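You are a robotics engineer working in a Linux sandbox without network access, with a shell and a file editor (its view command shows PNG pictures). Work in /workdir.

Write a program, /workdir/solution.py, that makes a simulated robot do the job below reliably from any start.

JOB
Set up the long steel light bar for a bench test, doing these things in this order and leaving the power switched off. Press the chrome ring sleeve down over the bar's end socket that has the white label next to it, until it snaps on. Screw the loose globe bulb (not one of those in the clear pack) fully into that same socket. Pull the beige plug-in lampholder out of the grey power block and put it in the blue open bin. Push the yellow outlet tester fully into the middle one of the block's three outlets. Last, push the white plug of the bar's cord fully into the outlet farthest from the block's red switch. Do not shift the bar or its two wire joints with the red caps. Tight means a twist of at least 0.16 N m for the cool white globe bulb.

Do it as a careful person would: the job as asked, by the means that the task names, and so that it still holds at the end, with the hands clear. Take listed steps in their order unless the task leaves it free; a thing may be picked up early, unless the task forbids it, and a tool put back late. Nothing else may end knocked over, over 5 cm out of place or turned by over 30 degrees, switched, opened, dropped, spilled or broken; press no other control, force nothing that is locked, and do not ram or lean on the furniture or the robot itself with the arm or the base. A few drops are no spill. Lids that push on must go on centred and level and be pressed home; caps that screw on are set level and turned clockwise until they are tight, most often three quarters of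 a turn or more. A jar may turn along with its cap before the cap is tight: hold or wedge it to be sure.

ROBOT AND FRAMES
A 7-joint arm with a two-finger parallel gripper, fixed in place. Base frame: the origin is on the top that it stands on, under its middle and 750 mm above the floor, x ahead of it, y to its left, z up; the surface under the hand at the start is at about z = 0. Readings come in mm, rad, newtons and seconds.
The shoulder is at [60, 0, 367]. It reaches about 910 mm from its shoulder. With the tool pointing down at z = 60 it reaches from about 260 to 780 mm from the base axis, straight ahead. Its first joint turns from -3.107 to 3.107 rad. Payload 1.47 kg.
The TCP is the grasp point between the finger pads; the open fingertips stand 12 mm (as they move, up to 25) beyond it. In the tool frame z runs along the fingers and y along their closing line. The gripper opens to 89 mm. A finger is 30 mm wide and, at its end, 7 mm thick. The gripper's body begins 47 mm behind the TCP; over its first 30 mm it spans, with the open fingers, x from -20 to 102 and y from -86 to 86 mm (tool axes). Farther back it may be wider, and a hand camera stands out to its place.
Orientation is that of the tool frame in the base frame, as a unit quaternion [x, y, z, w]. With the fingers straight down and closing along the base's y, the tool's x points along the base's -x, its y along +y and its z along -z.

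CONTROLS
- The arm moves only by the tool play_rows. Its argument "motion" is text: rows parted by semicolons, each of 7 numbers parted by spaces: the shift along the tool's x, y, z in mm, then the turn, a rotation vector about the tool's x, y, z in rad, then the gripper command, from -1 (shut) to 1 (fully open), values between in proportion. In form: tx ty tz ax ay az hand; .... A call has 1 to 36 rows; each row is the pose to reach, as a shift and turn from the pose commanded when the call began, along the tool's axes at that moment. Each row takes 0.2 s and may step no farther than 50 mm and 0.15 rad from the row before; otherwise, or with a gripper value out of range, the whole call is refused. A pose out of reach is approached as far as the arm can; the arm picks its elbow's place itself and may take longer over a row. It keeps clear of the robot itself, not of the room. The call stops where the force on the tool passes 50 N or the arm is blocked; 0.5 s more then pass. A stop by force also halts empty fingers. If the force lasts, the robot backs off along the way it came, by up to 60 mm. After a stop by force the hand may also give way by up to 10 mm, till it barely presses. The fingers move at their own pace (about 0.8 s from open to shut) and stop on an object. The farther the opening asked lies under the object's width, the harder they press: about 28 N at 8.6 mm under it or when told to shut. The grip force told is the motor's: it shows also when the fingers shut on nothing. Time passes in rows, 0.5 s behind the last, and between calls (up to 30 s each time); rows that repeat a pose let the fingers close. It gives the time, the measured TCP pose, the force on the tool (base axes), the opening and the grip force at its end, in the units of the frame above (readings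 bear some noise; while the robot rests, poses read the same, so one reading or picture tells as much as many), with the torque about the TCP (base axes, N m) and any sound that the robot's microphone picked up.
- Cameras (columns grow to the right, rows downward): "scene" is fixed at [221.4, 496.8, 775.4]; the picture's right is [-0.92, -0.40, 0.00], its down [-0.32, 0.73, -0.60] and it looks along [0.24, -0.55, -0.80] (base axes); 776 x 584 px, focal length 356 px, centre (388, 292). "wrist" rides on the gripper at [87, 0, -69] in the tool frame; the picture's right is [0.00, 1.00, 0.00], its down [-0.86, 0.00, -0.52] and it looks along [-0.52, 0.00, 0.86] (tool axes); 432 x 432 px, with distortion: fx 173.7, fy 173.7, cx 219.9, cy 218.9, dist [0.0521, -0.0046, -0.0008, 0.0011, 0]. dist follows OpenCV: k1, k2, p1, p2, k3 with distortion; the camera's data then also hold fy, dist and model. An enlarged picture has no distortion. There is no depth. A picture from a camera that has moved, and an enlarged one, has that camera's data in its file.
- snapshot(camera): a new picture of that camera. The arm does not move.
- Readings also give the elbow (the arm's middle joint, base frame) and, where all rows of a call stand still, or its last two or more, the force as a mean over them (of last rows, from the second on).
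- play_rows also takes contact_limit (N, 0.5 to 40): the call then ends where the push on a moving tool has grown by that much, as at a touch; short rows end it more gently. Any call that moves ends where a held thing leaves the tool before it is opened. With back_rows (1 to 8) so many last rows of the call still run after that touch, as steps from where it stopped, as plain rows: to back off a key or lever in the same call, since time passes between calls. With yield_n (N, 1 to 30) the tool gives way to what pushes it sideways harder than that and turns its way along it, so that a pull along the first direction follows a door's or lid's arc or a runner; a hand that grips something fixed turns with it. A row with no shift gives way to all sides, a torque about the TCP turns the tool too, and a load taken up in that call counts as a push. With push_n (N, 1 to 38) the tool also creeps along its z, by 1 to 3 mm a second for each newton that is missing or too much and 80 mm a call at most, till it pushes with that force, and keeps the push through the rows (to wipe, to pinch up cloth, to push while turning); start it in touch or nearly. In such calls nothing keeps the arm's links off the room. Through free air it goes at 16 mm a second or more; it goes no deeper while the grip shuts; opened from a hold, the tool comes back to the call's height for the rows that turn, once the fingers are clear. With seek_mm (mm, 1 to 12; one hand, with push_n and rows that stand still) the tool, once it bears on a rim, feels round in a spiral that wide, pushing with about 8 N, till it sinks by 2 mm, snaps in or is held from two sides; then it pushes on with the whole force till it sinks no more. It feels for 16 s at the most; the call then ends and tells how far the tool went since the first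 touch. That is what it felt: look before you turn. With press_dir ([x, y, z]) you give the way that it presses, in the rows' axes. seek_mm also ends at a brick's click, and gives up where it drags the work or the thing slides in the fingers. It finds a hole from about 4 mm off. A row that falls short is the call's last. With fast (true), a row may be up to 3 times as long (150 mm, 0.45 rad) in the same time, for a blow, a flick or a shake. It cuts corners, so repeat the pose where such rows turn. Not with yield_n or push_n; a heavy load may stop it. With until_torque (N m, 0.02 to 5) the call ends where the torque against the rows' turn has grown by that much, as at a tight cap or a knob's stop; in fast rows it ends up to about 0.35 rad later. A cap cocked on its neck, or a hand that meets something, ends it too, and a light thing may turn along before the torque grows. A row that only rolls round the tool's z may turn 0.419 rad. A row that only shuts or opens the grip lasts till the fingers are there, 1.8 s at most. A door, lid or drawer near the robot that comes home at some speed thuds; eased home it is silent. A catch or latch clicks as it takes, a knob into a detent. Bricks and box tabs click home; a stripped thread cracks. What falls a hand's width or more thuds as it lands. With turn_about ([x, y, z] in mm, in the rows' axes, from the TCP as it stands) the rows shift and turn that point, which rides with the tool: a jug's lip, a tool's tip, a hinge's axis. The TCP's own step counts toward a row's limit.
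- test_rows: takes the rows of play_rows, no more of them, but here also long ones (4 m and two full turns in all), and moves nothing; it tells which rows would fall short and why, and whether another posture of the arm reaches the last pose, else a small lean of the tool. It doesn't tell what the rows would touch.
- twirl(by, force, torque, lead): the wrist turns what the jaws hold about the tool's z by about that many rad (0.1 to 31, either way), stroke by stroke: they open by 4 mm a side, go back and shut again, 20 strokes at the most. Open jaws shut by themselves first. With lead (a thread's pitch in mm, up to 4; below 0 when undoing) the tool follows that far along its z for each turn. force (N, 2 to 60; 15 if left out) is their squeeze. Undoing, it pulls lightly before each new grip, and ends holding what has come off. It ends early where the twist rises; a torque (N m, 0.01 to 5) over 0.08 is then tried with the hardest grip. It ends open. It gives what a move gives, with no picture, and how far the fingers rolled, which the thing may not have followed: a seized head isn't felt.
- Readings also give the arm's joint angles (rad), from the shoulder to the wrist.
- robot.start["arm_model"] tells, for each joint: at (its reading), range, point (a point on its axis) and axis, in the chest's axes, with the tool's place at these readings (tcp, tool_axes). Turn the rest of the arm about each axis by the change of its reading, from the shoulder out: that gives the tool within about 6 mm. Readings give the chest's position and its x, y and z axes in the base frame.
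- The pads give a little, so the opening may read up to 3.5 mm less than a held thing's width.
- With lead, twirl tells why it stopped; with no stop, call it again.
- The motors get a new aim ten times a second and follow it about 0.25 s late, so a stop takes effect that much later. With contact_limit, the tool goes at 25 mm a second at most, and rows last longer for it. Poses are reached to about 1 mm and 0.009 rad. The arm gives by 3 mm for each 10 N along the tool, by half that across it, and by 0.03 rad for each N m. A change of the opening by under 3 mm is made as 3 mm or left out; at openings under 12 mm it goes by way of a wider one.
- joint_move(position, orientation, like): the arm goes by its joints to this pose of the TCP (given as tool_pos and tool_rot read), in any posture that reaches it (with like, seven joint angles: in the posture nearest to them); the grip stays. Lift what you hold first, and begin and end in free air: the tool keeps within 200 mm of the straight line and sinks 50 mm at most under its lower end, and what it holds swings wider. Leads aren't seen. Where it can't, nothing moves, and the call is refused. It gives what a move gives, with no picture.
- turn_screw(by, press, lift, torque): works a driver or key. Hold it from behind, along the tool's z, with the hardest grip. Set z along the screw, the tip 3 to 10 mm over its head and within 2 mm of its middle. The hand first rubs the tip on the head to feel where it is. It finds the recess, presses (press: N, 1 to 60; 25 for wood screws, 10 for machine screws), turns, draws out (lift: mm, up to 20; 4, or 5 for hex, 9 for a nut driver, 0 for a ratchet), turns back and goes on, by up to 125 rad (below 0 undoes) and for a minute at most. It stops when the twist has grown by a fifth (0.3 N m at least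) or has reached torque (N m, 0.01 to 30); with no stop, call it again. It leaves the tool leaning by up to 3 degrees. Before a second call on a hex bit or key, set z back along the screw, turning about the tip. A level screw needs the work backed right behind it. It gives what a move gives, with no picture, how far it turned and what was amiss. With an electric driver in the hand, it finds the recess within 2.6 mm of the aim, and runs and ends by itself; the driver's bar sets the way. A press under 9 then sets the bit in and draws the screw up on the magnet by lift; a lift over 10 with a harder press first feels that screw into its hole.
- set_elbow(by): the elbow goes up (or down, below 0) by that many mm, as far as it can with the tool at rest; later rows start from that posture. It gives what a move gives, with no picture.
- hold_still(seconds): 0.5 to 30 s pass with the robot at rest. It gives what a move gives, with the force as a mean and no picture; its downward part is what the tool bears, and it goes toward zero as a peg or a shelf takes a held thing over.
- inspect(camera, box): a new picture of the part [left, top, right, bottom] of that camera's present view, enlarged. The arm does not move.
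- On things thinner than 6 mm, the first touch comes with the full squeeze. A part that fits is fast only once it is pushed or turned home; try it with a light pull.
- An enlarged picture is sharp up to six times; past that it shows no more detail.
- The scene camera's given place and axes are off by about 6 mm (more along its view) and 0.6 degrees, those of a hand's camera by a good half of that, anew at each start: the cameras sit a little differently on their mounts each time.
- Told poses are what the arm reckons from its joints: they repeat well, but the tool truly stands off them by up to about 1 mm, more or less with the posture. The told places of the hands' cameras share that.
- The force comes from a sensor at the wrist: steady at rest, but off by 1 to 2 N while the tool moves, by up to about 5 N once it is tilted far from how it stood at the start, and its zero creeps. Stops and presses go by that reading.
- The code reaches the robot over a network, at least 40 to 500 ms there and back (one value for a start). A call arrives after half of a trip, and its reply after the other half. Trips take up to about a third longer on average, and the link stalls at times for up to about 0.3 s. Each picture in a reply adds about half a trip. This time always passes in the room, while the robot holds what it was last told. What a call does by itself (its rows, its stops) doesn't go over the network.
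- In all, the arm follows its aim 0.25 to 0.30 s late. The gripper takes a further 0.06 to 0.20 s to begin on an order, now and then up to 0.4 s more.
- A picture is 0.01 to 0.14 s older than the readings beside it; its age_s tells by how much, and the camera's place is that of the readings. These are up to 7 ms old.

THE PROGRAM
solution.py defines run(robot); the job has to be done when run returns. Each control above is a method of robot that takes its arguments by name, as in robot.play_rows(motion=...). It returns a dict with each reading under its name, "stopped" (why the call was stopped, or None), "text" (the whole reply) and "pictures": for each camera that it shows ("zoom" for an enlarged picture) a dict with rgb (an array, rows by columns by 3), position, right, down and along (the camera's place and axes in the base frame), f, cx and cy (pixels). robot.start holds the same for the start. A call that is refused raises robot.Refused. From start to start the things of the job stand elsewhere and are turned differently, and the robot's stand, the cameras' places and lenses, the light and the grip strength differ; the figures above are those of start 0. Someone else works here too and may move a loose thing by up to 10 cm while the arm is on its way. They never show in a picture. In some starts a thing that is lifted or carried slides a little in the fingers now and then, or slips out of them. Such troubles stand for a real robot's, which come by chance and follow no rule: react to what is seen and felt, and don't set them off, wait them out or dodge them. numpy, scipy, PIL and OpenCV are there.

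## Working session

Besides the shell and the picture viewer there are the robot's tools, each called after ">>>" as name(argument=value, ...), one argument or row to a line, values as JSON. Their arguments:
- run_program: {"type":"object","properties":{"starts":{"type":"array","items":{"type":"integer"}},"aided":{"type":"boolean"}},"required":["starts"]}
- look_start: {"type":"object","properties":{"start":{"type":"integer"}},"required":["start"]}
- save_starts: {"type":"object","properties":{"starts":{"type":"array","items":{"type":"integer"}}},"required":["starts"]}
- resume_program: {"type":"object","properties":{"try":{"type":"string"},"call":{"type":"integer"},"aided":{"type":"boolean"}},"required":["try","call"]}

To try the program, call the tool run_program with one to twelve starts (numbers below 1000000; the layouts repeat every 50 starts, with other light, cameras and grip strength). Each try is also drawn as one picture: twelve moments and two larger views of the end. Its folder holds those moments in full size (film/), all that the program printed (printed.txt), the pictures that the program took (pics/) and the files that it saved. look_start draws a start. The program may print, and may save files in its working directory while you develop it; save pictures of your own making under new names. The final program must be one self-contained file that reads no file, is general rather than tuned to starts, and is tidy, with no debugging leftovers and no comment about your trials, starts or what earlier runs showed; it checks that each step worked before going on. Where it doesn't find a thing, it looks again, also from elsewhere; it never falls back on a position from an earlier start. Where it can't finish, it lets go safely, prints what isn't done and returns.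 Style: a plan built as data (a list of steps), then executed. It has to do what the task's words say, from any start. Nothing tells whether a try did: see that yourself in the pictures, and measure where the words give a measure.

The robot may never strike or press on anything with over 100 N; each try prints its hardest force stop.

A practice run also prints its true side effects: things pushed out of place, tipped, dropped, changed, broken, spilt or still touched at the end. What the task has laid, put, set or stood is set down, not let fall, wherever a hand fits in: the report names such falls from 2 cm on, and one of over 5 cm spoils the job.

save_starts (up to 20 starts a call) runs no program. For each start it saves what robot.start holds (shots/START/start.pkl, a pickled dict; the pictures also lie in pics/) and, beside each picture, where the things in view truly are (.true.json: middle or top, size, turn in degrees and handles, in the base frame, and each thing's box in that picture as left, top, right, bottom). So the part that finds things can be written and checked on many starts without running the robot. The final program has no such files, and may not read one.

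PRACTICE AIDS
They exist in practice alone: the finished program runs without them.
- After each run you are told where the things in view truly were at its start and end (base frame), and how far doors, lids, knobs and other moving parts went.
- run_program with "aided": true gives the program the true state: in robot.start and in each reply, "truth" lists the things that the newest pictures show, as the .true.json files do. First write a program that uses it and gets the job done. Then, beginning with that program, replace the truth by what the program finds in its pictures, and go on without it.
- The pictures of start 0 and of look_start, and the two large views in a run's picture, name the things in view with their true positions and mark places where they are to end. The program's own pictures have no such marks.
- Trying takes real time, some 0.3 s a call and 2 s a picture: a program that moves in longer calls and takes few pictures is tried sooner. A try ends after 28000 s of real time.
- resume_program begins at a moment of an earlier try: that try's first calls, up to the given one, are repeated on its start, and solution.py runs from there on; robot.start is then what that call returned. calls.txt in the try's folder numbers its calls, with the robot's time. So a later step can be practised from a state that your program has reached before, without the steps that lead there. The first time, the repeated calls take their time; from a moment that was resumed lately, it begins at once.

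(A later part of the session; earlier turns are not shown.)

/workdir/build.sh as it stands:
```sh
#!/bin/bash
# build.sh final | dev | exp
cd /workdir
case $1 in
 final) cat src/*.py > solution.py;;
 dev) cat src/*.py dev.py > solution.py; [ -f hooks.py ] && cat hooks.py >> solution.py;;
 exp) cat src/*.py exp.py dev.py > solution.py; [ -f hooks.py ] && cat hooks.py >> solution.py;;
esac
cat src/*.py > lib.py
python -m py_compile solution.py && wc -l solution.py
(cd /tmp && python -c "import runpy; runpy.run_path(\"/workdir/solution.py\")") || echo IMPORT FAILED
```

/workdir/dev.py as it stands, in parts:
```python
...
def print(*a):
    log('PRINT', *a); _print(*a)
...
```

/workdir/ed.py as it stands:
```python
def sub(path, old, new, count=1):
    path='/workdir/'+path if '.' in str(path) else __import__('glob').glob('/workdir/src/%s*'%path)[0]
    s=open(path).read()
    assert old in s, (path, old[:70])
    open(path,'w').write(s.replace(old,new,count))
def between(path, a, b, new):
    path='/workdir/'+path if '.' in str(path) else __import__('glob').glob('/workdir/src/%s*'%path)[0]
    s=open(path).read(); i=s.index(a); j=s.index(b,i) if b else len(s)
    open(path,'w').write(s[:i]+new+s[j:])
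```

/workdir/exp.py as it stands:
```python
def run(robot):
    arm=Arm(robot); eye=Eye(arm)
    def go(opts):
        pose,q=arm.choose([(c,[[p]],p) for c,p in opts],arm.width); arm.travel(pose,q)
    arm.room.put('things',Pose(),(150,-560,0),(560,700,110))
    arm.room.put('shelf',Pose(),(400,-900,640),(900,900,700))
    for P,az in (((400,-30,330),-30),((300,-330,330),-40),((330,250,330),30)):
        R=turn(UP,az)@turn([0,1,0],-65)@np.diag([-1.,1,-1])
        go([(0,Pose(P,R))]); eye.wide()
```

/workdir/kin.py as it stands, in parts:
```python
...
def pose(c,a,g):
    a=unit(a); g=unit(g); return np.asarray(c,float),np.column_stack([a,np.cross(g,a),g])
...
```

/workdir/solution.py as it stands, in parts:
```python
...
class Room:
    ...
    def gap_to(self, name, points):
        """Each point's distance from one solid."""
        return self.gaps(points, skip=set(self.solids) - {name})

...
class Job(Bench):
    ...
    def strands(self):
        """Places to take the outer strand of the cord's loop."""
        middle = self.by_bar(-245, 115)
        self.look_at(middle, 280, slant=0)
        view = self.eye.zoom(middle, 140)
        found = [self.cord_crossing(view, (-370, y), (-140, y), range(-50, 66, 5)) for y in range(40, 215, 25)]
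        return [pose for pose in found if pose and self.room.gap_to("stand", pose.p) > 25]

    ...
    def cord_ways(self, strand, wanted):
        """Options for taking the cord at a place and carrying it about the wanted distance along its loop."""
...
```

View /workdir/v/s.png

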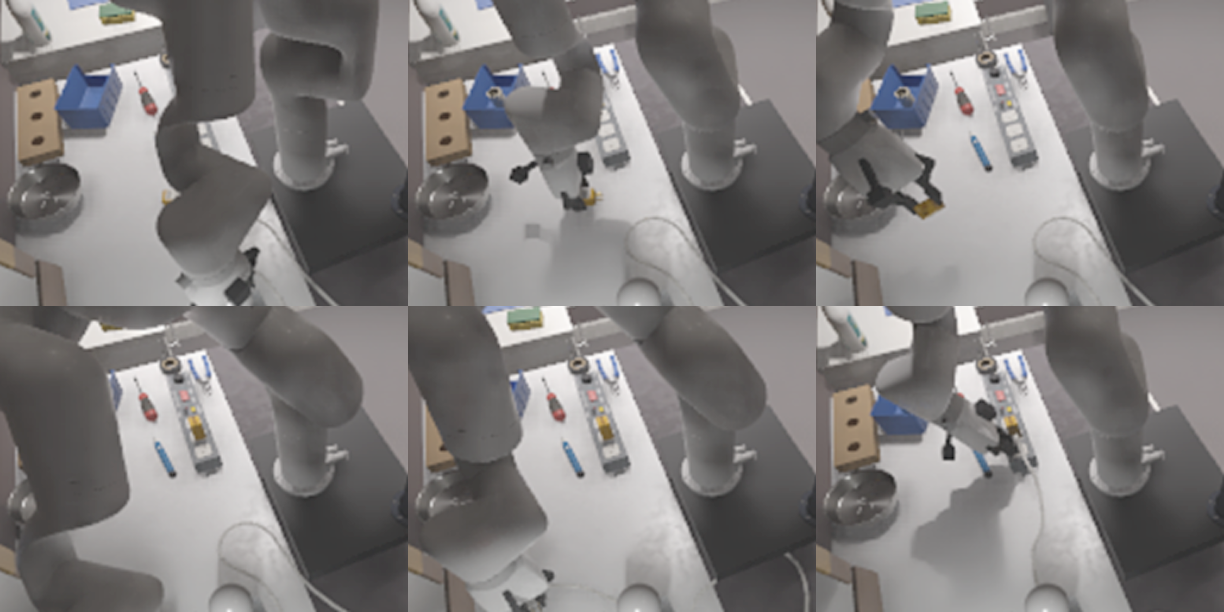

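```bash
cd /workdir && python - <<'E'
from ed import sub
sub(6,"""            options = [way for strand in strands for way in self.cord_ways(strand, min(90 + 1.3 * lack, 230))]
""","""            options = [way for strand in self.off_stand(strands)
                       for way in self.cord_ways(strand, min(90 + 1.3 * lack, 230))]
""")
sub(6,'''        """Places to take the outer strand of the cord's loop."""''','''        """Places along the outer strand of the cord's loop, from near to far."""''')
sub(6,"""        return [pose for pose in found if pose and self.room.gap_to("stand", pose.p) > 25]
""",'''        return [pose for pose in found if pose]

    def off_stand(self, places):
        """Those of the places that the robot's stand leaves room to grasp."""
        return [pose for pose in places if self.room.gap_to("stand", pose.p) > 25]
''')
sub(6,"""            strands = self.strands()
            options = [way for strand in strands[2:]""","""            strands = self.off_stand(self.strands())
            options = [way for strand in strands[2:]""")
E
diff -r src src_v9; grep -n "strands()" src/*.py; ./build.sh final; awk 'length>120' solution.py | wc -l
```

```text
diff -r src/6_job.py src_v9/6_job.py
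524,525c524
<             options = [way for strand in self.off_stand(strands)
<                        for way in self.cord_ways(strand, min(90 + 1.3 * lack, 230))]
---
>             options = [way for strand in strands for way in self.cord_ways(strand, min(90 + 1.3 * lack, 230))]
541c540
<         """Places along the outer strand of the cord's loop, from near to far."""
---
>         """Places to take the outer strand of the cord's loop."""
546,550c545
<         return [pose for pose in found if pose]
< 
<     def off_stand(self, places):
<         """Those of the places that the robot's stand leaves room to grasp."""
<         return [pose for pose in places if self.room.gap_to("stand", pose.p) > 25]
---
>         return [pose for pose in found if pose and self.room.gap_to("stand", pose.p) > 25]
604c599
<             strands = self.off_stand(self.strands())
---
>             strands = self.strands()
src/6_job.py:521:            strands = self.strands()
src/6_job.py:604:            strands = self.off_stand(self.strands())
2072 solution.py
0
```

>>> run_program(
  starts=[938,943,957,924,912,935,937,940,941,942],
)

```text
start 938: the program ran to its end; ended at 1076 s after 721 calls; force stops 0; side effects: none; picture: runs/111_start938/film.png
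truly, at the start (base frame, mm): fourth lampholder middle [229.0, 153.0, 17.0], turned to 0.0 degrees (shut -2.0, open 2.0); plug-in lampholder middle [190.0, -345.0, 53.0], turned -90.0 degrees; outlet tester middle [278.0, -141.0, 14.0], turned -107.0 degrees; middle bench outlet middle [190.0, -295.0, 31.0], turned -90.0 degrees; extension cord plug middle [21.0, 270.0, 8.0], turned -91.0 degrees; left bench outlet middle [190.0, -245.0, 31.0], turned -90.0 degrees; packed mirror middle [573.0, 307.0, 280.0], turned -90.0 degrees; desk lamp shade middle [332.0, 506.0, 403.0], turned to -0.0 degrees (shut 0.0, open 30.0); chrome socket sleeve middle [398.0, 227.0, 11.0], turned -90.0 degrees; mounting crossbar middle [325.0, 159.0, 1.0], turned -111.0 degrees; desk lamp button middle [327.0, 529.0, 463.0], slid to -0.0 (shut 0.0, open 4.0); cool white globe bulb middle [390.0, 0.0, 50.0], turned -90.0 degrees; black lead middle [201.0, 312.0, 34.0]; third lampholder middle [214.0, 297.0, 17.0], turned to 0.0 degrees (shut -2.0, open 2.0); white lead middle [194.0, 316.0, 30.0]; vanity light bar middle [207.0, 369.0, 10.0], turned -84.0 degrees
truly, at the end (base frame, mm): plug-in lampholder middle [398.0, -332.0, 33.0], turned -30.0 degrees; parts bin top [396.0, -335.0, 4.0], turned 1.0 degrees; outlet tester middle [186.0, -295.0, 59.0], turned -90.0 degrees; middle bench outlet middle [190.0, -295.0, 31.0], turned -90.0 degrees; extension cord plug middle [189.0, -245.0, 49.0], turned -91.0 degrees; left bench outlet middle [190.0, -245.0, 31.0], turned -90.0 degrees; cool white globe bulb middle [229.0, 155.0, 66.0], turned -47.0 degrees; mounting crossbar middle [325.0, 159.0, 1.0], turned -111.0 degrees; chrome socket sleeve middle [229.0, 155.0, 33.0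], turned -49.0 degrees; packed mirror middle [573.0, 307.0, 280.0], turned -90.0 degrees; battery cap middle [274.0, -227.0, 10.0], turned 99.0 degrees; insulation offcut middle [556.0, -238.0, 16.0], turned 108.0 degrees; parts dish middle [540.0, -255.0, 21.0], turned -90.0 degrees; insulation offcut middle [552.0, -265.0, 16.0], turned 108.0 degrees; voltage pen middle [285.0, -300.0, 9.0], turned 99.0 degrees; parts bin middle [396.0, -335.0, 38.0], turned 1.0 degrees
truly, parts that move: fourth lampholder turns from -2 (shut) to 2 (open) degrees: 0 at the start, -0.2 to 0 on the way, -0.2 at the end; desk lamp shade turns from 0 (shut) to 30 (open) degrees: -0 at the start, -0 to -0 on the way, -0 at the end; desk lamp button slides from 0 (shut) to 4 (open) mm: -0 at the start, -0 to -0 on the way, -0 at the end; third lampholder turns from -2 (shut) to 2 (open) degrees: 0 at the start, 0 to 0 on the way, -0 at the end; test button slides from 0 (shut) to 3 (open) mm: -0 at the start, -0 to -0 on the way, -0 at the end; power block switch turns from -12 (shut) to 12 (open) degrees: -12 at the start, -12 to -12 on the way, -12 at the end; dimmer knob turns from -135 (shut) to 135 (open) degrees: 135 at the start, 135 to 135 on the way, 135 at the end; reset button slides from 0 (shut) to 3 (open) mm: -0 at the start, -0 to -0 on the way, -0 at the end
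While trying to ease the slack cord back: the arm fell short of a pose.
The job is done.

start 943: the program ran to its end; ended at 1165 s after 708 calls; force stops 0; side effects: none; picture: runs/111_start943/film.png
truly, at the start (base frame, mm): fourth lampholder middle [229.0, 153.0, 17.0], turned to 0.0 degrees (shut -2.0, open 2.0); plug-in lampholder middle [190.0, -345.0, 53.0], turned -90.0 degrees; parts bin top [417.0, -442.0, 4.0], turned -4.0 degrees; outlet tester middle [278.0, -141.0, 14.0], turned -107.0 degrees; middle bench outlet middle [190.0, -295.0, 31.0], turned -90.0 degrees; extension cord plug middle [21.0, 270.0, 8.0], turned -91.0 degrees; left bench outlet middle [190.0, -245.0, 31.0], turned -90.0 degrees; dimmer knob middle [190.0, -513.0, 47.0], turned to 135.0 degrees (shut -135.0, open 135.0); power block switch middle [190.0, -442.0, 44.0], turned to -12.0 degrees (shut -12.0, open 12.0); test button middle [200.0, -384.0, 42.0], slid to -0.0 (shut 0.0, open 3.0); reset button middle [180.0, -384.0, 42.0], slid to -0.0 (shut 0.0, open 3.0); cross screwdriver middle [295.0, -525.0, 15.0], turned -84.0 degrees; parts bin middle [417.0, -442.0, 38.0], turned -4.0 degrees; pliers middle [133.0, -549.0, 8.0], turned 88.0 degrees; insulating tape middle [200.0, -622.0, 10.0], turned -90.0 degrees; voltage pen middle [285.0, -300.0, 9.0], turned 99.0 degrees
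truly, at the end (base frame, mm): plug-in lampholder middle [418.0, -436.0, 33.0], turned -34.0 degrees; parts bin top [417.0, -442.0, 4.0], turned -4.0 degrees; outlet tester middle [186.0, -295.0, 59.0], turned -90.0 degrees; middle bench outlet middle [190.0, -295.0, 31.0], turned -90.0 degrees; extension cord plug middle [189.0, -245.0, 49.0], turned -92.0 degrees; left bench outlet middle [190.0, -245.0, 31.0], turned -90.0 degrees; cool white globe bulb middle [227.0, 146.0, 66.0], turned -53.0 degrees; mounting crossbar middle [325.0, 159.0, 1.0], turned -111.0 degrees; chrome socket sleeve middle [227.0, 146.0, 33.0], turned -20.0 degrees; packed mirror middle [573.0, 307.0, 280.0], turned -90.0 degrees; battery cap middle [274.0, -227.0, 10.0], turned 99.0 degrees; parts dish middle [540.0, -255.0, 21.0], turned -90.0 degrees; insulation offcut middle [522.0, -270.0, 16.0], turned 108.0 degrees; insulation offcut middle [552.0, -265.0, 16.0], turned 108.0 degrees; voltage pen middle [285.0, -300.0, 9.0], turned 99.0 degrees
truly, parts that move: fourth lampholder turns from -2 (shut) to 2 (open) degrees: 0 at the start, -0.5 to 1.1 on the way, -0.5 at the end; dimmer knob turns from -135 (shut) to 135 (open) degrees: 135 at the start, 135 to 135 on the way, 135 at the end; power block switch turns from -12 (shut) to 12 (open) degrees: -12 at the start, -12 to -12 on the way, -12 at the end; test button slides from 0 (shut) to 3 (open) mm: -0 at the start, -0 to -0 on the way, -0 at the end; reset button slides from 0 (shut) to 3 (open) mm: -0 at the start, -0 to -0 on the way, -0 at the end; third lampholder turns from -2 (shut) to 2 (open) degrees: 0 at the start, 0 to 0 on the way, 0 at the end; desk lamp shade turns from 0 (shut) to 30 (open) degrees: -0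 at the start, -0 to -0 on the way, -0 at the end; second lampholder turns from -2 (shut) to 2 (open) degrees: 0 at the start, 0 to 0 on the way, -0 at the end
While trying to press the sleeve onto the labelled socket: the sleeve did not snap on.
While trying to press the sleeve onto the labelled socket: the sleeve did not snap on.
Looking again: the tester is no longer where it was.
The job is done.

start 957: the program ran to its end; ended at 1017 s after 672 calls; force stops 0; side effects: none; picture: runs/111_start957/film.png
truly, at the start (base frame, mm): fourth lampholder middle [279.0, 153.0, 17.0], turned to 0.0 degrees (shut -2.0, open 2.0); plug-in lampholder middle [240.0, -345.0, 53.0], turned -90.0 degrees; parts bin top [463.0, -437.0, 4.0], turned 163.0 degrees; outlet tester middle [328.0, -141.0, 14.0], turned -107.0 degrees; middle bench outlet middle [240.0, -295.0, 31.0], turned -90.0 degrees; extension cord plug middle [71.0, 270.0, 8.0], turned -91.0 degrees; left bench outlet middle [240.0, -245.0, 31.0], turned -90.0 degrees; cool white globe bulb middle [440.0, 0.0, 50.0], turned -90.0 degrees; packed mirror middle [623.0, 307.0, 280.0], turned -90.0 degrees; mounting crossbar middle [375.0, 159.0, 1.0], turned -111.0 degrees; chrome socket sleeve middle [448.0, 227.0, 11.0], turned -90.0 degrees; battery cap middle [324.0, -227.0, 10.0], turned 99.0 degrees
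truly, at the end (base frame, mm): plug-in lampholder middle [463.0, -441.0, 33.0], turned -44.0 degrees; parts bin top [463.0, -437.0, 4.0], turned 163.0 degrees; outlet tester middle [236.0, -295.0, 59.0], turned -90.0 degrees; middle bench outlet middle [240.0, -295.0, 31.0], turned -90.0 degrees; extension cord plug middle [240.0, -245.0, 49.0], turned -90.0 degrees; left bench outlet middle [240.0, -245.0, 31.0], turned -90.0 degrees; cool white globe bulb middle [281.0, 155.0, 66.0], turned -84.0 degrees; chrome socket sleeve middle [281.0, 155.0, 33.0], turned -90.0 degrees; mounting crossbar middle [375.0, 159.0, 1.0], turned -111.0 degrees; battery cap middle [324.0, -227.0, 10.0], turned 99.0 degrees; packed mirror middle [623.0, 307.0, 280.0], turned -90.0 degrees; extension cord middle [174.0, 167.0, 15.0]; insulation offcut middle [580.0, -240.0, 16.0], turned 108.0 degrees; voltage pen middle [335.0, -300.0, 9.0], turned 99.0 degrees; insulation offcut middle [606.0, -238.0, 16.0], turned 108.0 degrees; insulation offcut middle [572.0, -270.0, 16.0], turned 108.0 degrees
truly, parts that move: fourth lampholder turns from -2 (shut) to 2 (open) degrees: 0 at the start, -0.2 to 0 on the way, -0.2 at the end; third lampholder turns from -2 (shut) to 2 (open) degrees: 0 at the start, 0 to 0 on the way, -0 at the end; voltage pen button slides from 0 (shut) to 2 (open) mm: -0 at the start, -0 to -0 on the way, -0 at the end; power block switch turns from -12 (shut) to 12 (open) degrees: -12 at the start, -12 to -12 on the way, -12 at the end; dimmer knob turns from -135 (shut) to 135 (open) degrees: 135 at the start, 135 to 135 on the way, 135 at the end; test button slides from 0 (shut) to 3 (open) mm: -0 at the start, -0 to -0 on the way, -0 at the end; reset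 button slides from 0 (shut) to 3 (open) mm: -0 at the start, -0 to -0 on the way, -0 at the end; desk lamp shade turns from 0 (shut) to 30 (open) degrees: -0 at the start, -0 to -0 on the way, -0 at the end
While trying to push the tester into the middle outlet: the tester slipped out of the fingers.
The job is done.

start 924: the program ran to its end; ended at 981 s after 576 calls; force stops 0; side effects: none; picture: runs/111_start924/film.png
truly, at the start (base frame, mm): fourth lampholder middle [229.0, 253.0, 17.0], turned to 0.0 degrees (shut -2.0, open 2.0); plug-in lampholder middle [190.0, -245.0, 53.0], turned -90.0 degrees; parts bin top [402.0, -373.0, 4.0], turned 177.0 degrees; outlet tester middle [278.0, -41.0, 14.0], turned -107.0 degrees; middle bench outlet middle [190.0, -195.0, 31.0], turned -90.0 degrees; extension cord plug middle [21.0, 370.0, 8.0], turned -91.0 degrees; left bench outlet middle [190.0, -145.0, 31.0], turned -90.0 degrees; test button middle [200.0, -284.0, 42.0], slid to -0.0 (shut 0.0, open 3.0); reset button middle [180.0, -284.0, 42.0], slid to -0.0 (shut 0.0, open 3.0); power block switch middle [190.0, -342.0, 44.0], turned to -12.0 degrees (shut -12.0, open 12.0); voltage pen middle [285.0, -200.0, 9.0], turned 99.0 degrees; battery cap middle [275.0, -127.0, 10.0], turned 99.0 degrees; dimmer knob middle [190.0, -413.0, 47.0], turned to 135.0 degrees (shut -135.0, open 135.0); parts bin middle [402.0, -373.0, 38.0], turned 177.0 degrees; cross screwdriver middle [295.0, -425.0, 15.0], turned -84.0 degrees; parts dish middle [540.0, -155.0, 21.0], turned -90.0 degrees
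truly, at the end (base frame, mm): fourth lampholder middle [230.0, 253.0, 17.0], turned to -0.2 degrees (shut -2.0, open 2.0); plug-in lampholder middle [404.0, -375.0, 33.0], turned -32.0 degrees; parts bin top [402.0, -373.0, 4.0], turned 177.0 degrees; outlet tester middle [186.0, -195.0, 59.0], turned -90.0 degrees; middle bench outlet middle [190.0, -195.0, 31.0], turned -90.0 degrees; extension cord plug middle [191.0, -145.0, 50.0], turned -89.0 degrees; left bench outlet middle [190.0, -145.0, 31.0], turned -90.0 degrees; battery cap middle [275.0, -127.0, 10.0], turned 99.0 degrees; parts dish middle [540.0, -155.0, 21.0], turned -90.0 degrees; voltage pen middle [285.0, -200.0, 9.0], turned 99.0 degrees; cool white globe bulb middle [230.0, 253.0, 66.0], turned -83.0 degrees; mounting crossbar middle [325.0, 259.0, 1.0], turned -111.0 degrees; chrome socket sleeve middle [230.0, 253.0, 33.0], turned -84.0 degrees; test button middle [200.0, -284.0, 42.0], slid to -0.0 (shut 0.0, open 3.0); reset button middle [180.0, -284.0, 42.0], slid to -0.0 (shut 0.0, open 3.0); packed mirror middle [573.0, 407.0, 280.0], turned -90.0 degrees
truly, parts that move: fourth lampholder turns from -2 (shut) to 2 (open) degrees: 0 at the start, -0.2 to 0 on the way, -0.2 at the end; test button slides from 0 (shut) to 3 (open) mm: -0 at the start, -0 to -0 on the way, -0 at the end; reset button slides from 0 (shut) to 3 (open) mm: -0 at the start, -0 to -0 on the way, -0 at the end; power block switch turns from -12 (shut) to 12 (open) degrees: -12 at the start, -12 to -12 on the way, -12 at the end; dimmer knob turns from -135 (shut) to 135 (open) degrees: 135 at the start, 135 to 135 on the way, 135 at the end; third lampholder turns from -2 (shut) to 2 (open) degrees: 0 at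 the start, 0 to 0 on the way, 0 at the end; desk lamp shade turns from 0 (shut) to 30 (open) degrees: -0 at the start, -0 to -0 on the way, -0 at the end; voltage pen button slides from 0 (shut) to 2 (open) mm: -0 at the start, -0 to -0 on the way, -0 at the end
The job is done.

start 912: the program ran to its end; ended at 864 s after 571 calls; force stops 0; side effects: none; picture: runs/111_start912/film.png
truly, at the start (base frame, mm): fourth lampholder middle [279.0, 603.0, 17.0], turned to 0.0 degrees (shut -2.0, open 2.0); plug-in lampholder middle [240.0, 105.0, 53.0], turned -90.0 degrees; parts bin top [439.0, 210.0, 4.0], turned -179.0 degrees; outlet tester middle [329.0, 309.0, 14.0], turned -107.0 degrees; middle bench outlet middle [240.0, 155.0, 31.0], turned -90.0 degrees; extension cord plug middle [71.0, 720.0, 8.0], turned -91.0 degrees; left bench outlet middle [240.0, 205.0, 31.0], turned -90.0 degrees; extension cord middle [169.0, 652.0, 5.0]; cool white globe bulb middle [440.0, 450.0, 50.0], turned -90.0 degrees; split cord end middle [188.0, 688.0, 2.0], turned -90.0 degrees; mounting crossbar middle [375.0, 609.0, 1.0], turned -111.0 degrees; black lead middle [251.0, 762.0, 34.0]; neutral cord tail middle [181.0, 735.0, 3.0]; third lampholder middle [264.0, 747.0, 17.0], turned to 0.0 degrees (shut -2.0, open 2.0); white lead middle [244.0, 766.0, 30.0]; battery cap middle [325.0, 223.0, 10.0], turned 99.0 degrees
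truly, at the end (base frame, mm): plug-in lampholder middle [425.0, 217.0, 22.0], turned -110.0 degrees; parts bin top [439.0, 210.0, 4.0], turned -178.0 degrees; outlet tester middle [237.0, 155.0, 59.0], turned -90.0 degrees; middle bench outlet middle [240.0, 155.0, 31.0], turned -90.0 degrees; extension cord plug middle [240.0, 205.0, 49.0], turned -88.0 degrees; left bench outlet middle [240.0, 205.0, 31.0], turned -90.0 degrees; power block switch middle [240.0, 8.0, 44.0], turned to -12.0 degrees (shut -12.0, open 12.0); cross screwdriver middle [345.0, -75.0, 15.0], turned -84.0 degrees; dimmer knob middle [240.0, -63.0, 47.0], turned to 135.0 degrees (shut -135.0, open 135.0); test button middle [250.0, 66.0, 42.0], slid to -0.0 (shut 0.0, open 3.0); reset button middle [230.0, 66.0, 42.0], slid to -0.0 (shut 0.0, open 3.0); voltage pen middle [335.0, 150.0, 9.0], turned 99.0 degrees; parts bin middle [439.0, 210.0, 38.0], turned -178.0 degrees; cardboard bulb tray middle [605.0, -65.0, 14.0], turned -90.0 degrees; insulating tape middle [250.0, -172.0, 10.0], turned -90.0 degrees; battery cap middle [325.0, 223.0, 10.0], turned 99.0 degrees
truly, parts that move: fourth lampholder turns from -2 (shut) to 2 (open) degrees: 0 at the start, 0 to 0.9 on the way, 0.7 at the end; third lampholder turns from -2 (shut) to 2 (open) degrees: 0 at the start, 0 to 0 on the way, 0 at the end; reset button slides from 0 (shut) to 3 (open) mm: -0 at the start, -0 to -0 on the way, -0 at the end; test button slides from 0 (shut) to 3 (open) mm: -0 at the start, -0 to -0 on the way, -0 at the end; power block switch turns from -12 (shut) to 12 (open) degrees: -12 at the start, -12 to -12 on the way, -12 at the end; dimmer knob turns from -135 (shut) to 135 (open) degrees: 135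 at the start, 135 to 135 on the way, 135 at the end; voltage pen button slides from 0 (shut) to 2 (open) mm: -0 at the start, -0 to -0 on the way, -0 at the end
The job is done.

start 935: the program ran to its end; ended at 904 s after 559 calls; force stops 0; side effects: none; picture: runs/111_start935/film.png
truly, at the start (base frame, mm): fourth lampholder middle [279.0, 203.0, 17.0], turned to 0.0 degrees (shut -2.0, open 2.0); plug-in lampholder middle [240.0, -295.0, 53.0], turned -90.0 degrees; parts bin top [438.0, -257.0, 4.0], turned -171.0 degrees; outlet tester middle [328.0, -91.0, 14.0], turned -107.0 degrees; middle bench outlet middle [240.0, -245.0, 31.0], turned -90.0 degrees; extension cord plug middle [71.0, 320.0, 8.0], turned -91.0 degrees; left bench outlet middle [240.0, -195.0, 31.0], turned -90.0 degrees; parts bin middle [438.0, -257.0, 38.0], turned -171.0 degrees; voltage pen button middle [338.0, -264.0, 20.0], slid to -0.0 (shut 0.0, open 2.0); parts dish middle [590.0, -205.0, 21.0], turned -90.0 degrees; voltage pen middle [335.0, -250.0, 9.0], turned 99.0 degrees; battery cap middle [324.0, -177.0, 10.0], turned 99.0 degrees; cool white globe bulb middle [440.0, 50.0, 50.0], turned -90.0 degrees; power block switch middle [240.0, -392.0, 44.0], turned to -12.0 degrees (shut -12.0, open 12.0); cross screwdriver middle [345.0, -475.0, 15.0], turned -84.0 degrees; cardboard bulb tray middle [605.0, -465.0, 14.0], turned -90.0 degrees
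truly, at the end (base frame, mm): fourth lampholder middle [278.0, 204.0, 17.0], turned to -0.2 degrees (shut -2.0, open 2.0); plug-in lampholder middle [439.0, -260.0, 33.0], turned -21.0 degrees; parts bin top [438.0, -257.0, 4.0], turned -171.0 degrees; outlet tester middle [236.0, -245.0, 59.0], turned -90.0 degrees; middle bench outlet middle [240.0, -245.0, 31.0], turned -90.0 degrees; extension cord plug middle [239.0, -195.0, 49.0], turned -90.0 degrees; left bench outlet middle [240.0, -195.0, 31.0], turned -90.0 degrees; cool white globe bulb middle [278.0, 204.0, 66.0], turned -81.0 degrees; battery cap middle [324.0, -177.0, 10.0], turned 99.0 degrees; chrome socket sleeve middle [278.0, 204.0, 33.0], turned -91.0 degrees; mounting crossbar middle [375.0, 209.0, 1.0], turned -111.0 degrees; parts bin middle [438.0, -257.0, 38.0], turned -171.0 degrees; voltage pen middle [335.0, -250.0, 9.0], turned 99.0 degrees; insulation offcut middle [580.0, -190.0, 16.0], turned 108.0 degrees; insulation offcut middle [572.0, -220.0, 16.0], turned 108.0 degrees; insulation offcut middle [606.0, -188.0, 16.0], turned 108.0 degrees
truly, parts that move: fourth lampholder turns from -2 (shut) to 2 (open) degrees: 0 at the start, -0.2 to 0 on the way, -0.2 at the end; voltage pen button slides from 0 (shut) to 2 (open) mm: -0 at the start, -0 to -0 on the way, -0 at the end; power block switch turns from -12 (shut) to 12 (open) degrees: -12 at the start, -12 to -12 on the way, -12 at the end; dimmer knob turns from -135 (shut) to 135 (open) degrees: 135 at the start, 135 to 135 on the way, 135 at the end; test button slides from 0 (shut) to 3 (open) mm: -0 at the start, -0 to -0 on the way, -0 at the end; reset button slides from 0 (shut) to 3 (open) mm: -0 at the start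, -0 to -0 on the way, -0 at the end; third lampholder turns from -2 (shut) to 2 (open) degrees: 0 at the start, 0 to 0 on the way, 0 at the end; desk lamp shade turns from 0 (shut) to 30 (open) degrees: -0 at the start, -0 to -0 on the way, -0 at the end
The job is done.

start 937: the program ran to its end; ended at 868 s after 578 calls; force stops 0; side effects: none; picture: runs/111_start937/film.png
truly, at the start (base frame, mm): fourth lampholder middle [279.0, 603.0, 17.0], turned to 0.0 degrees (shut -2.0, open 2.0); plug-in lampholder middle [240.0, 105.0, 53.0], turned -90.0 degrees; parts bin top [456.0, -16.0, 4.0], turned 175.0 degrees; outlet tester middle [328.0, 309.0, 14.0], turned -107.0 degrees; middle bench outlet middle [240.0, 155.0, 31.0], turned -90.0 degrees; extension cord plug middle [71.0, 720.0, 8.0], turned -91.0 degrees; left bench outlet middle [240.0, 205.0, 31.0], turned -90.0 degrees; cool white globe bulb middle [440.0, 450.0, 50.0], turned -90.0 degrees; battery cap middle [325.0, 223.0, 10.0], turned 99.0 degrees; voltage pen middle [335.0, 150.0, 9.0], turned 99.0 degrees; parts dish middle [590.0, 195.0, 21.0], turned -90.0 degrees; test button middle [250.0, 66.0, 42.0], slid to -0.0 (shut 0.0, open 3.0); reset button middle [230.0, 66.0, 42.0], slid to -0.0 (shut 0.0, open 3.0)
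truly, at the end (base frame, mm): plug-in lampholder middle [465.0, 33.0, 22.0], turned 61.0 degrees; parts bin top [456.0, -16.0, 4.0], turned 175.0 degrees; outlet tester middle [236.0, 155.0, 59.0], turned -90.0 degrees; middle bench outlet middle [240.0, 155.0, 31.0], turned -90.0 degrees; extension cord plug middle [239.0, 205.0, 49.0], turned -91.0 degrees; left bench outlet middle [240.0, 205.0, 31.0], turned -90.0 degrees; parts bin middle [456.0, -16.0, 38.0], turned 175.0 degrees; power block switch middle [240.0, 8.0, 44.0], turned to -12.0 degrees (shut -12.0, open 12.0); cross screwdriver middle [345.0, -75.0, 15.0], turned -84.0 degrees; test button middle [250.0, 66.0, 42.0], slid to -0.0 (shut 0.0, open 3.0); dimmer knob middle [240.0, -63.0, 47.0], turned to 135.0 degrees (shut -135.0, open 135.0); reset button middle [230.0, 66.0, 42.0], slid to -0.0 (shut 0.0, open 3.0); voltage pen middle [335.0, 150.0, 9.0], turned 99.0 degrees; cardboard bulb tray middle [605.0, -65.0, 14.0], turned -90.0 degrees; insulating tape middle [250.0, -172.0, 10.0], turned -90.0 degrees; battery cap middle [325.0, 223.0, 10.0], turned 99.0 degrees
truly, parts that move: fourth lampholder turns from -2 (shut) to 2 (open) degrees: 0 at the start, -0.1 to 0 on the way, -0.1 at the end; test button slides from 0 (shut) to 3 (open) mm: -0 at the start, -0 to -0 on the way, -0 at the end; reset button slides from 0 (shut) to 3 (open) mm: -0 at the start, -0 to -0 on the way, -0 at the end; power block switch turns from -12 (shut) to 12 (open) degrees: -12 at the start, -12 to -12 on the way, -12 at the end; dimmer knob turns from -135 (shut) to 135 (open) degrees: 135 at the start, 135 to 135 on the way, 135 at the end; glass cleaner trigger turns from 0 (shut) to 20 (open) degrees: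 -0 at the start, -0 to -0 on the way, -0 at the end; voltage pen button slides from 0 (shut) to 2 (open) mm: -0 at the start, -0 to -0 on the way, -0 at the end; third lampholder turns from -2 (shut) to 2 (open) degrees: 0 at the start, 0 to 0 on the way, 0 at the end
The job is done.

start 940: the program ran to its end; ended at 1069 s after 580 calls; force stops 0; side effects: none; picture: runs/111_start940/film.png
truly, at the start (base frame, mm): fourth lampholder middle [279.0, 203.0, 17.0], turned to 0.0 degrees (shut -2.0, open 2.0); plug-in lampholder middle [240.0, -295.0, 53.0], turned -90.0 degrees; parts bin top [467.0, -399.0, 4.0], turned -173.0 degrees; outlet tester middle [328.0, -91.0, 14.0], turned -107.0 degrees; middle bench outlet middle [240.0, -245.0, 31.0], turned -90.0 degrees; extension cord plug middle [71.0, 320.0, 8.0], turned -91.0 degrees; left bench outlet middle [240.0, -195.0, 31.0], turned -90.0 degrees; power block switch middle [240.0, -392.0, 44.0], turned to -12.0 degrees (shut -12.0, open 12.0); test button middle [250.0, -334.0, 42.0], slid to -0.0 (shut 0.0, open 3.0); reset button middle [230.0, -334.0, 42.0], slid to -0.0 (shut 0.0, open 3.0); dimmer knob middle [240.0, -463.0, 47.0], turned to 135.0 degrees (shut -135.0, open 135.0); cross screwdriver middle [345.0, -475.0, 15.0], turned -84.0 degrees; parts bin middle [467.0, -399.0, 38.0], turned -173.0 degrees; voltage pen middle [335.0, -250.0, 9.0], turned 99.0 degrees; pliers middle [183.0, -499.0, 8.0], turned 88.0 degrees; battery cap middle [324.0, -177.0, 10.0], turned 99.0 degrees
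truly, at the end (base frame, mm): fourth lampholder middle [281.0, 206.0, 17.0], turned to -0.2 degrees (shut -2.0, open 2.0); plug-in lampholder middle [468.0, -391.0, 33.0], turned -21.0 degrees; parts bin top [467.0, -399.0, 4.0], turned -173.0 degrees; outlet tester middle [237.0, -245.0, 59.0], turned -90.0 degrees; middle bench outlet middle [240.0, -245.0, 31.0], turned -90.0 degrees; extension cord plug middle [240.0, -195.0, 49.0], turned -91.0 degrees; left bench outlet middle [240.0, -195.0, 31.0], turned -90.0 degrees; cool white globe bulb middle [281.0, 206.0, 66.0], turned -84.0 degrees; battery cap middle [324.0, -177.0, 10.0], turned 99.0 degrees; chrome socket sleeve middle [281.0, 206.0, 33.0], turned -90.0 degrees; mounting crossbar middle [375.0, 209.0, 1.0], turned -111.0 degrees; voltage pen middle [335.0, -250.0, 9.0], turned 99.0 degrees; insulation offcut middle [580.0, -190.0, 16.0], turned 108.0 degrees; insulation offcut middle [572.0, -220.0, 16.0], turned 108.0 degrees; insulation offcut middle [606.0, -188.0, 16.0], turned 108.0 degrees; parts dish middle [590.0, -205.0, 21.0], turned -90.0 degrees
truly, parts that move: fourth lampholder turns from -2 (shut) to 2 (open) degrees: 0 at the start, -0.2 to 0 on the way, -0.2 at the end; power block switch turns from -12 (shut) to 12 (open) degrees: -12 at the start, -12 to -12 on the way, -12 at the end; test button slides from 0 (shut) to 3 (open) mm: -0 at the start, -0 to -0 on the way, -0 at the end; reset button slides from 0 (shut) to 3 (open) mm: -0 at the start, -0 to -0 on the way, -0 at the end; dimmer knob turns from -135 (shut) to 135 (open) degrees: 135 at the start, 135 to 135 on the way, 135 at the end; third lampholder turns from -2 (shut) to 2 (open) degrees: 0 at the start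, 0 to 0 on the way, -0 at the end; desk lamp shade turns from 0 (shut) to 30 (open) degrees: -0 at the start, -0 to -0 on the way, -0 at the end; glass cleaner trigger turns from 0 (shut) to 20 (open) degrees: -0 at the start, -0 to -0 on the way, -0 at the end
While trying to push the tester into the middle outlet: the tester slipped out of the fingers.
The job is done.

start 941: the program ran to its end; ended at 819 s after 534 calls; force stops 1, the hardest at 50 N; side effects: none; picture: runs/111_start941/film.png
truly, at the start (base frame, mm): fourth lampholder middle [229.0, 203.0, 17.0], turned to 0.0 degrees (shut -2.0, open 2.0); plug-in lampholder middle [190.0, -295.0, 53.0], turned -90.0 degrees; parts bin top [427.0, -390.0, 4.0], turned 172.0 degrees; outlet tester middle [278.0, -91.0, 14.0], turned -107.0 degrees; middle bench outlet middle [190.0, -245.0, 31.0], turned -90.0 degrees; extension cord plug middle [21.0, 320.0, 8.0], turned -91.0 degrees; left bench outlet middle [190.0, -195.0, 31.0], turned -90.0 degrees; parts dish middle [540.0, -205.0, 21.0], turned -90.0 degrees; voltage pen button middle [288.0, -264.0, 20.0], slid to -0.0 (shut 0.0, open 2.0); parts bin middle [427.0, -390.0, 38.0], turned 172.0 degrees; voltage pen middle [285.0, -250.0, 9.0], turned 99.0 degrees; battery cap middle [274.0, -177.0, 10.0], turned 99.0 degrees; cool white globe bulb middle [390.0, 50.0, 50.0], turned -90.0 degrees; cardboard bulb tray middle [555.0, -465.0, 14.0], turned -90.0 degrees; power block switch middle [190.0, -392.0, 44.0], turned to -12.0 degrees (shut -12.0, open 12.0); cross screwdriver middle [295.0, -475.0, 15.0], turned -84.0 degrees
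truly, at the end (base frame, mm): plug-in lampholder middle [429.0, -393.0, 33.0], turned -38.0 degrees; parts bin top [427.0, -390.0, 4.0], turned 172.0 degrees; outlet tester middle [187.0, -245.0, 59.0], turned -90.0 degrees; middle bench outlet middle [190.0, -245.0, 31.0], turned -90.0 degrees; extension cord plug middle [189.0, -195.0, 49.0], turned -90.0 degrees; left bench outlet middle [190.0, -195.0, 31.0], turned -90.0 degrees; cool white globe bulb middle [232.0, 206.0, 66.0], turned -84.0 degrees; battery cap middle [274.0, -177.0, 10.0], turned 99.0 degrees; mounting crossbar middle [325.0, 209.0, 1.0], turned -111.0 degrees; chrome socket sleeve middle [232.0, 206.0, 33.0], turned -90.0 degrees; insulation offcut middle [556.0, -188.0, 16.0], turned 108.0 degrees; parts dish middle [540.0, -205.0, 21.0], turned -90.0 degrees; insulation offcut middle [552.0, -215.0, 16.0], turned 108.0 degrees; voltage pen middle [285.0, -250.0, 9.0], turned 99.0 degrees; packed mirror middle [573.0, 357.0, 280.0], turned -90.0 degrees
truly, parts that move: fourth lampholder turns from -2 (shut) to 2 (open) degrees: 0 at the start, -0.1 to 0 on the way, -0.1 at the end; voltage pen button slides from 0 (shut) to 2 (open) mm: -0 at the start, -0 to -0 on the way, -0 at the end; power block switch turns from -12 (shut) to 12 (open) degrees: -12 at the start, -12 to -12 on the way, -12 at the end; dimmer knob turns from -135 (shut) to 135 (open) degrees: 135 at the start, 135 to 135 on the way, 135 at the end; test button slides from 0 (shut) to 3 (open) mm: -0 at the start, -0 to -0 on the way, -0 at the end; reset button slides from 0 (shut) to 3 (open) mm: -0 at the start, -0 to -0 on the way, -0 at the end; third lampholder turns from -2 (shut) to 2 (open) degrees: 0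 at the start, 0 to 0 on the way, -0 at the end; desk lamp shade turns from 0 (shut) to 30 (open) degrees: -0 at the start, -0 to -0 on the way, -0 at the end
The job is done.

start 942: the program ran to its end; ended at 961 s after 612 calls; force stops 0; side effects: none; picture: runs/111_start942/film.png
truly, at the start (base frame, mm): fourth lampholder middle [279.0, 203.0, 17.0], turned to 0.0 degrees (shut -2.0, open 2.0); plug-in lampholder middle [240.0, -295.0, 53.0], turned -90.0 degrees; outlet tester middle [328.0, -91.0, 14.0], turned -107.0 degrees; middle bench outlet middle [240.0, -245.0, 31.0], turned -90.0 degrees; extension cord plug middle [71.0, 320.0, 8.0], turned -91.0 degrees; left bench outlet middle [240.0, -195.0, 31.0], turned -90.0 degrees; cool white globe bulb middle [440.0, 50.0, 50.0], turned -90.0 degrees; mounting crossbar middle [375.0, 209.0, 1.0], turned -111.0 degrees; packed mirror middle [623.0, 357.0, 280.0], turned -90.0 degrees; chrome socket sleeve middle [448.0, 277.0, 11.0], turned -90.0 degrees; battery cap middle [324.0, -177.0, 10.0], turned 99.0 degrees; parts dish middle [590.0, -205.0, 21.0], turned -90.0 degrees; voltage pen middle [335.0, -250.0, 9.0], turned 99.0 degrees; voltage pen button middle [338.0, -264.0, 20.0], slid to -0.0 (shut 0.0, open 2.0)
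truly, at the end (base frame, mm): fourth lampholder middle [281.0, 204.0, 17.0], turned to -0.1 degrees (shut -2.0, open 2.0); plug-in lampholder middle [466.0, -386.0, 33.0], turned -28.0 degrees; parts bin top [466.0, -393.0, 4.0], turned 1.0 degrees; outlet tester middle [236.0, -245.0, 59.0], turned -90.0 degrees; middle bench outlet middle [240.0, -245.0, 31.0], turned -90.0 degrees; extension cord plug middle [240.0, -195.0, 49.0], turned -91.0 degrees; left bench outlet middle [240.0, -195.0, 31.0], turned -90.0 degrees; cool white globe bulb middle [281.0, 204.0, 66.0], turned -79.0 degrees; battery cap middle [324.0, -177.0, 10.0], turned 99.0 degrees; chrome socket sleeve middle [281.0, 204.0, 33.0], turned -92.0 degrees; mounting crossbar middle [375.0, 209.0, 1.0], turned -111.0 degrees; voltage pen middle [335.0, -250.0, 9.0], turned 99.0 degrees; insulation offcut middle [606.0, -188.0, 16.0], turned 108.0 degrees; parts dish middle [590.0, -205.0, 21.0], turned -90.0 degrees; insulation offcut middle [602.0, -215.0, 16.0], turned 108.0 degrees; packed mirror middle [623.0, 357.0, 280.0], turned -90.0 degrees
truly, parts that move: fourth lampholder turns from -2 (shut) to 2 (open) degrees: 0 at the start, -0.1 to 0 on the way, -0.1 at the end; voltage pen button slides from 0 (shut) to 2 (open) mm: -0 at the start, -0 to -0 on the way, -0 at the end; third lampholder turns from -2 (shut) to 2 (open) degrees: 0 at the start, 0 to 0 on the way, 0 at the end; power block switch turns from -12 (shut) to 12 (open) degrees: -12 at the start, -12 to -12 on the way, -12 at the end; dimmer knob turns from -135 (shut) to 135 (open) degrees: 135 at the start, 135 to 135 on the way, 135 at the end; test button slides from 0 (shut) to 3 (open) mm: -0 at the start, -0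 to -0 on the way, -0 at the end; reset button slides from 0 (shut) to 3 (open) mm: -0 at the start, -0 to -0 on the way, -0 at the end; desk lamp shade turns from 0 (shut) to 30 (open) degrees: -0 at the start, -0 to -0 on the way, -0 at the end
While trying to press the sleeve onto the labelled socket: the sleeve did not snap on.
The job is done.
```

```bash
cd /workdir && cp -r src src_v10 && cp solution.py solution_v10.py && python t70.py 111 && cp v/s.png v/caps111.png; python t73.py 111 | sed -E 's/\[[^]]*\] //g' | cut -c1-200; cmp solution.py runs/111_start942/solution.py && echo same_as_run; python - <<'E'
import cv2,glob,numpy as np
T=[cv2.imread(f'/workdir/runs/111_start{s}/film.png')[600:1000,0:640] for s in (912,937)]
cv2.imwrite('/workdir/v/far.png',np.hstack(T))
E
```

```text
111_start912 6 cap shifts [5. 2.]
111_start924 6 cap shifts [7. 3.]
111_start935 6 cap shifts [5. 1.]
111_start937 6 cap shifts [7. 3.]
111_start938 8 cap shifts [12.  2.]
111_start940 6 cap shifts [4. 3.]
111_start941 3 cap shifts [5. 8.]
111_start942 5 cap shifts [6. 3.]
111_start943 3 cap shifts [9. 7.]
111_start957 5 cap shifts [6. 4.]
111_start912 C L233/-/- L303/-/- L351/207/- L231/-/- L316/284/- L357/367/- C
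111_start924 C L228/197/- L329/-/- L370/268/206 L269/245/- L334/317/298 L354/367/- C
111_start935 C L225/194/- L317/-/- L358/221/- L249/219/- L323/304/- L409/382/352 C
111_start937
111_start938 C L239/198/- L321/-/- L342/-/- L271/193/- L301/269/- L330/297/- L365/341/321 L442/399/324 C
111_start940 C L230/199/- L321/-/- L363/234/- L253/226/- L330/315/- L405/385/362 C
111_start941
111_start942 C L230/-/- L325/-/- L366/258/206 L262/239/212 L347/334/316 L365/371/- C
111_start943 C L236/-/- L316/-/- L350/-/- L389/267/- L275/237/- L294/267/- L326/312/293 L388/378/360 C
111_start957 C L228/191/- L325/-/- L359/220/- L256/225/192 L298/280/- L347/325/301 L407/381/351 C
same_as_run
```

View /workdir/v/caps111.png

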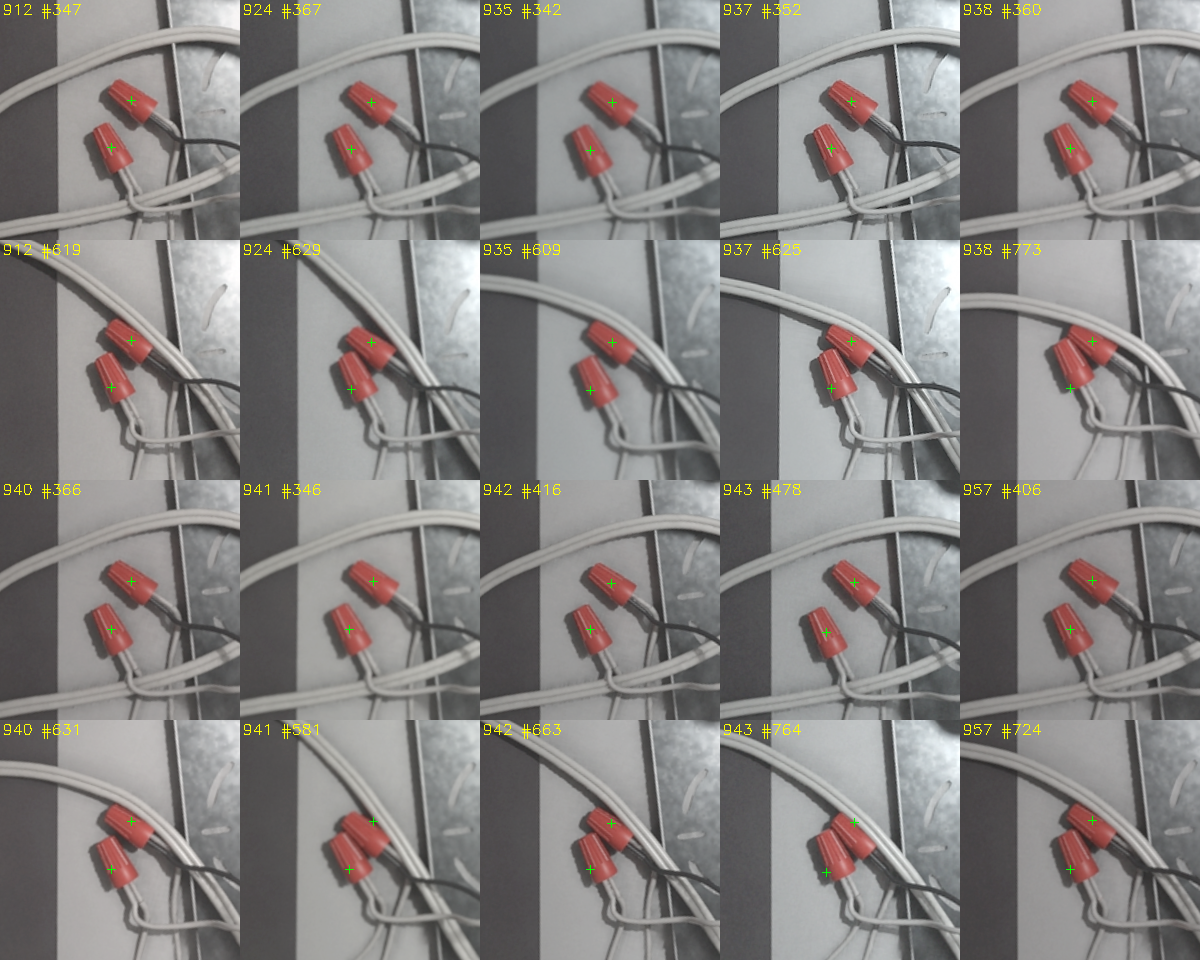

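View /workdir/v/far.png

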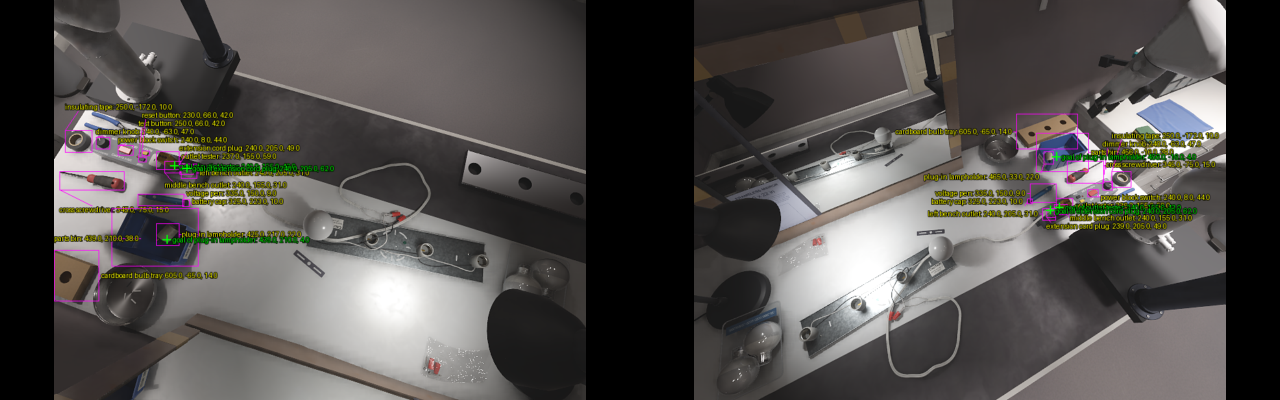

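```bash
cd /workdir && cmp solution.py runs/111_start938/solution.py && echo "identical to the tested file"; grep -n -i -E "trial|start [0-9]|debug|open\(|pickle|truth|imwrite|\.save\(|TODO" solution.py; python - <<'E'
import ast,re
s=open('solution.py').read(); t=ast.parse(s)
names={n.name for n in ast.walk(t) if isinstance(n,(ast.FunctionDef,ast.ClassDef))}|{x.id for n in t.body if isinstance(n,ast.Assign) for a in n.targets for x in ast.walk(a) if isinstance(x,ast.Name)}
print('unused:',[n for n in names if len(re.findall(r'\b'+n+r'\b',s))<2 and not n.startswith('__') and n!='run'])
E
cat runs/111_start*/printed.txt | sort | uniq -c
```

```text
identical to the tested file
unused: []
      1 Looking again: the tester is no longer where it was.
     10 The job is done.
      1 While trying to ease the slack cord back: the arm fell short of a pose.
      3 While trying to press the sleeve onto the labelled socket: the sleeve did not snap on.
      2 While trying to push the tester into the middle outlet: the tester slipped out of the fingers.
```

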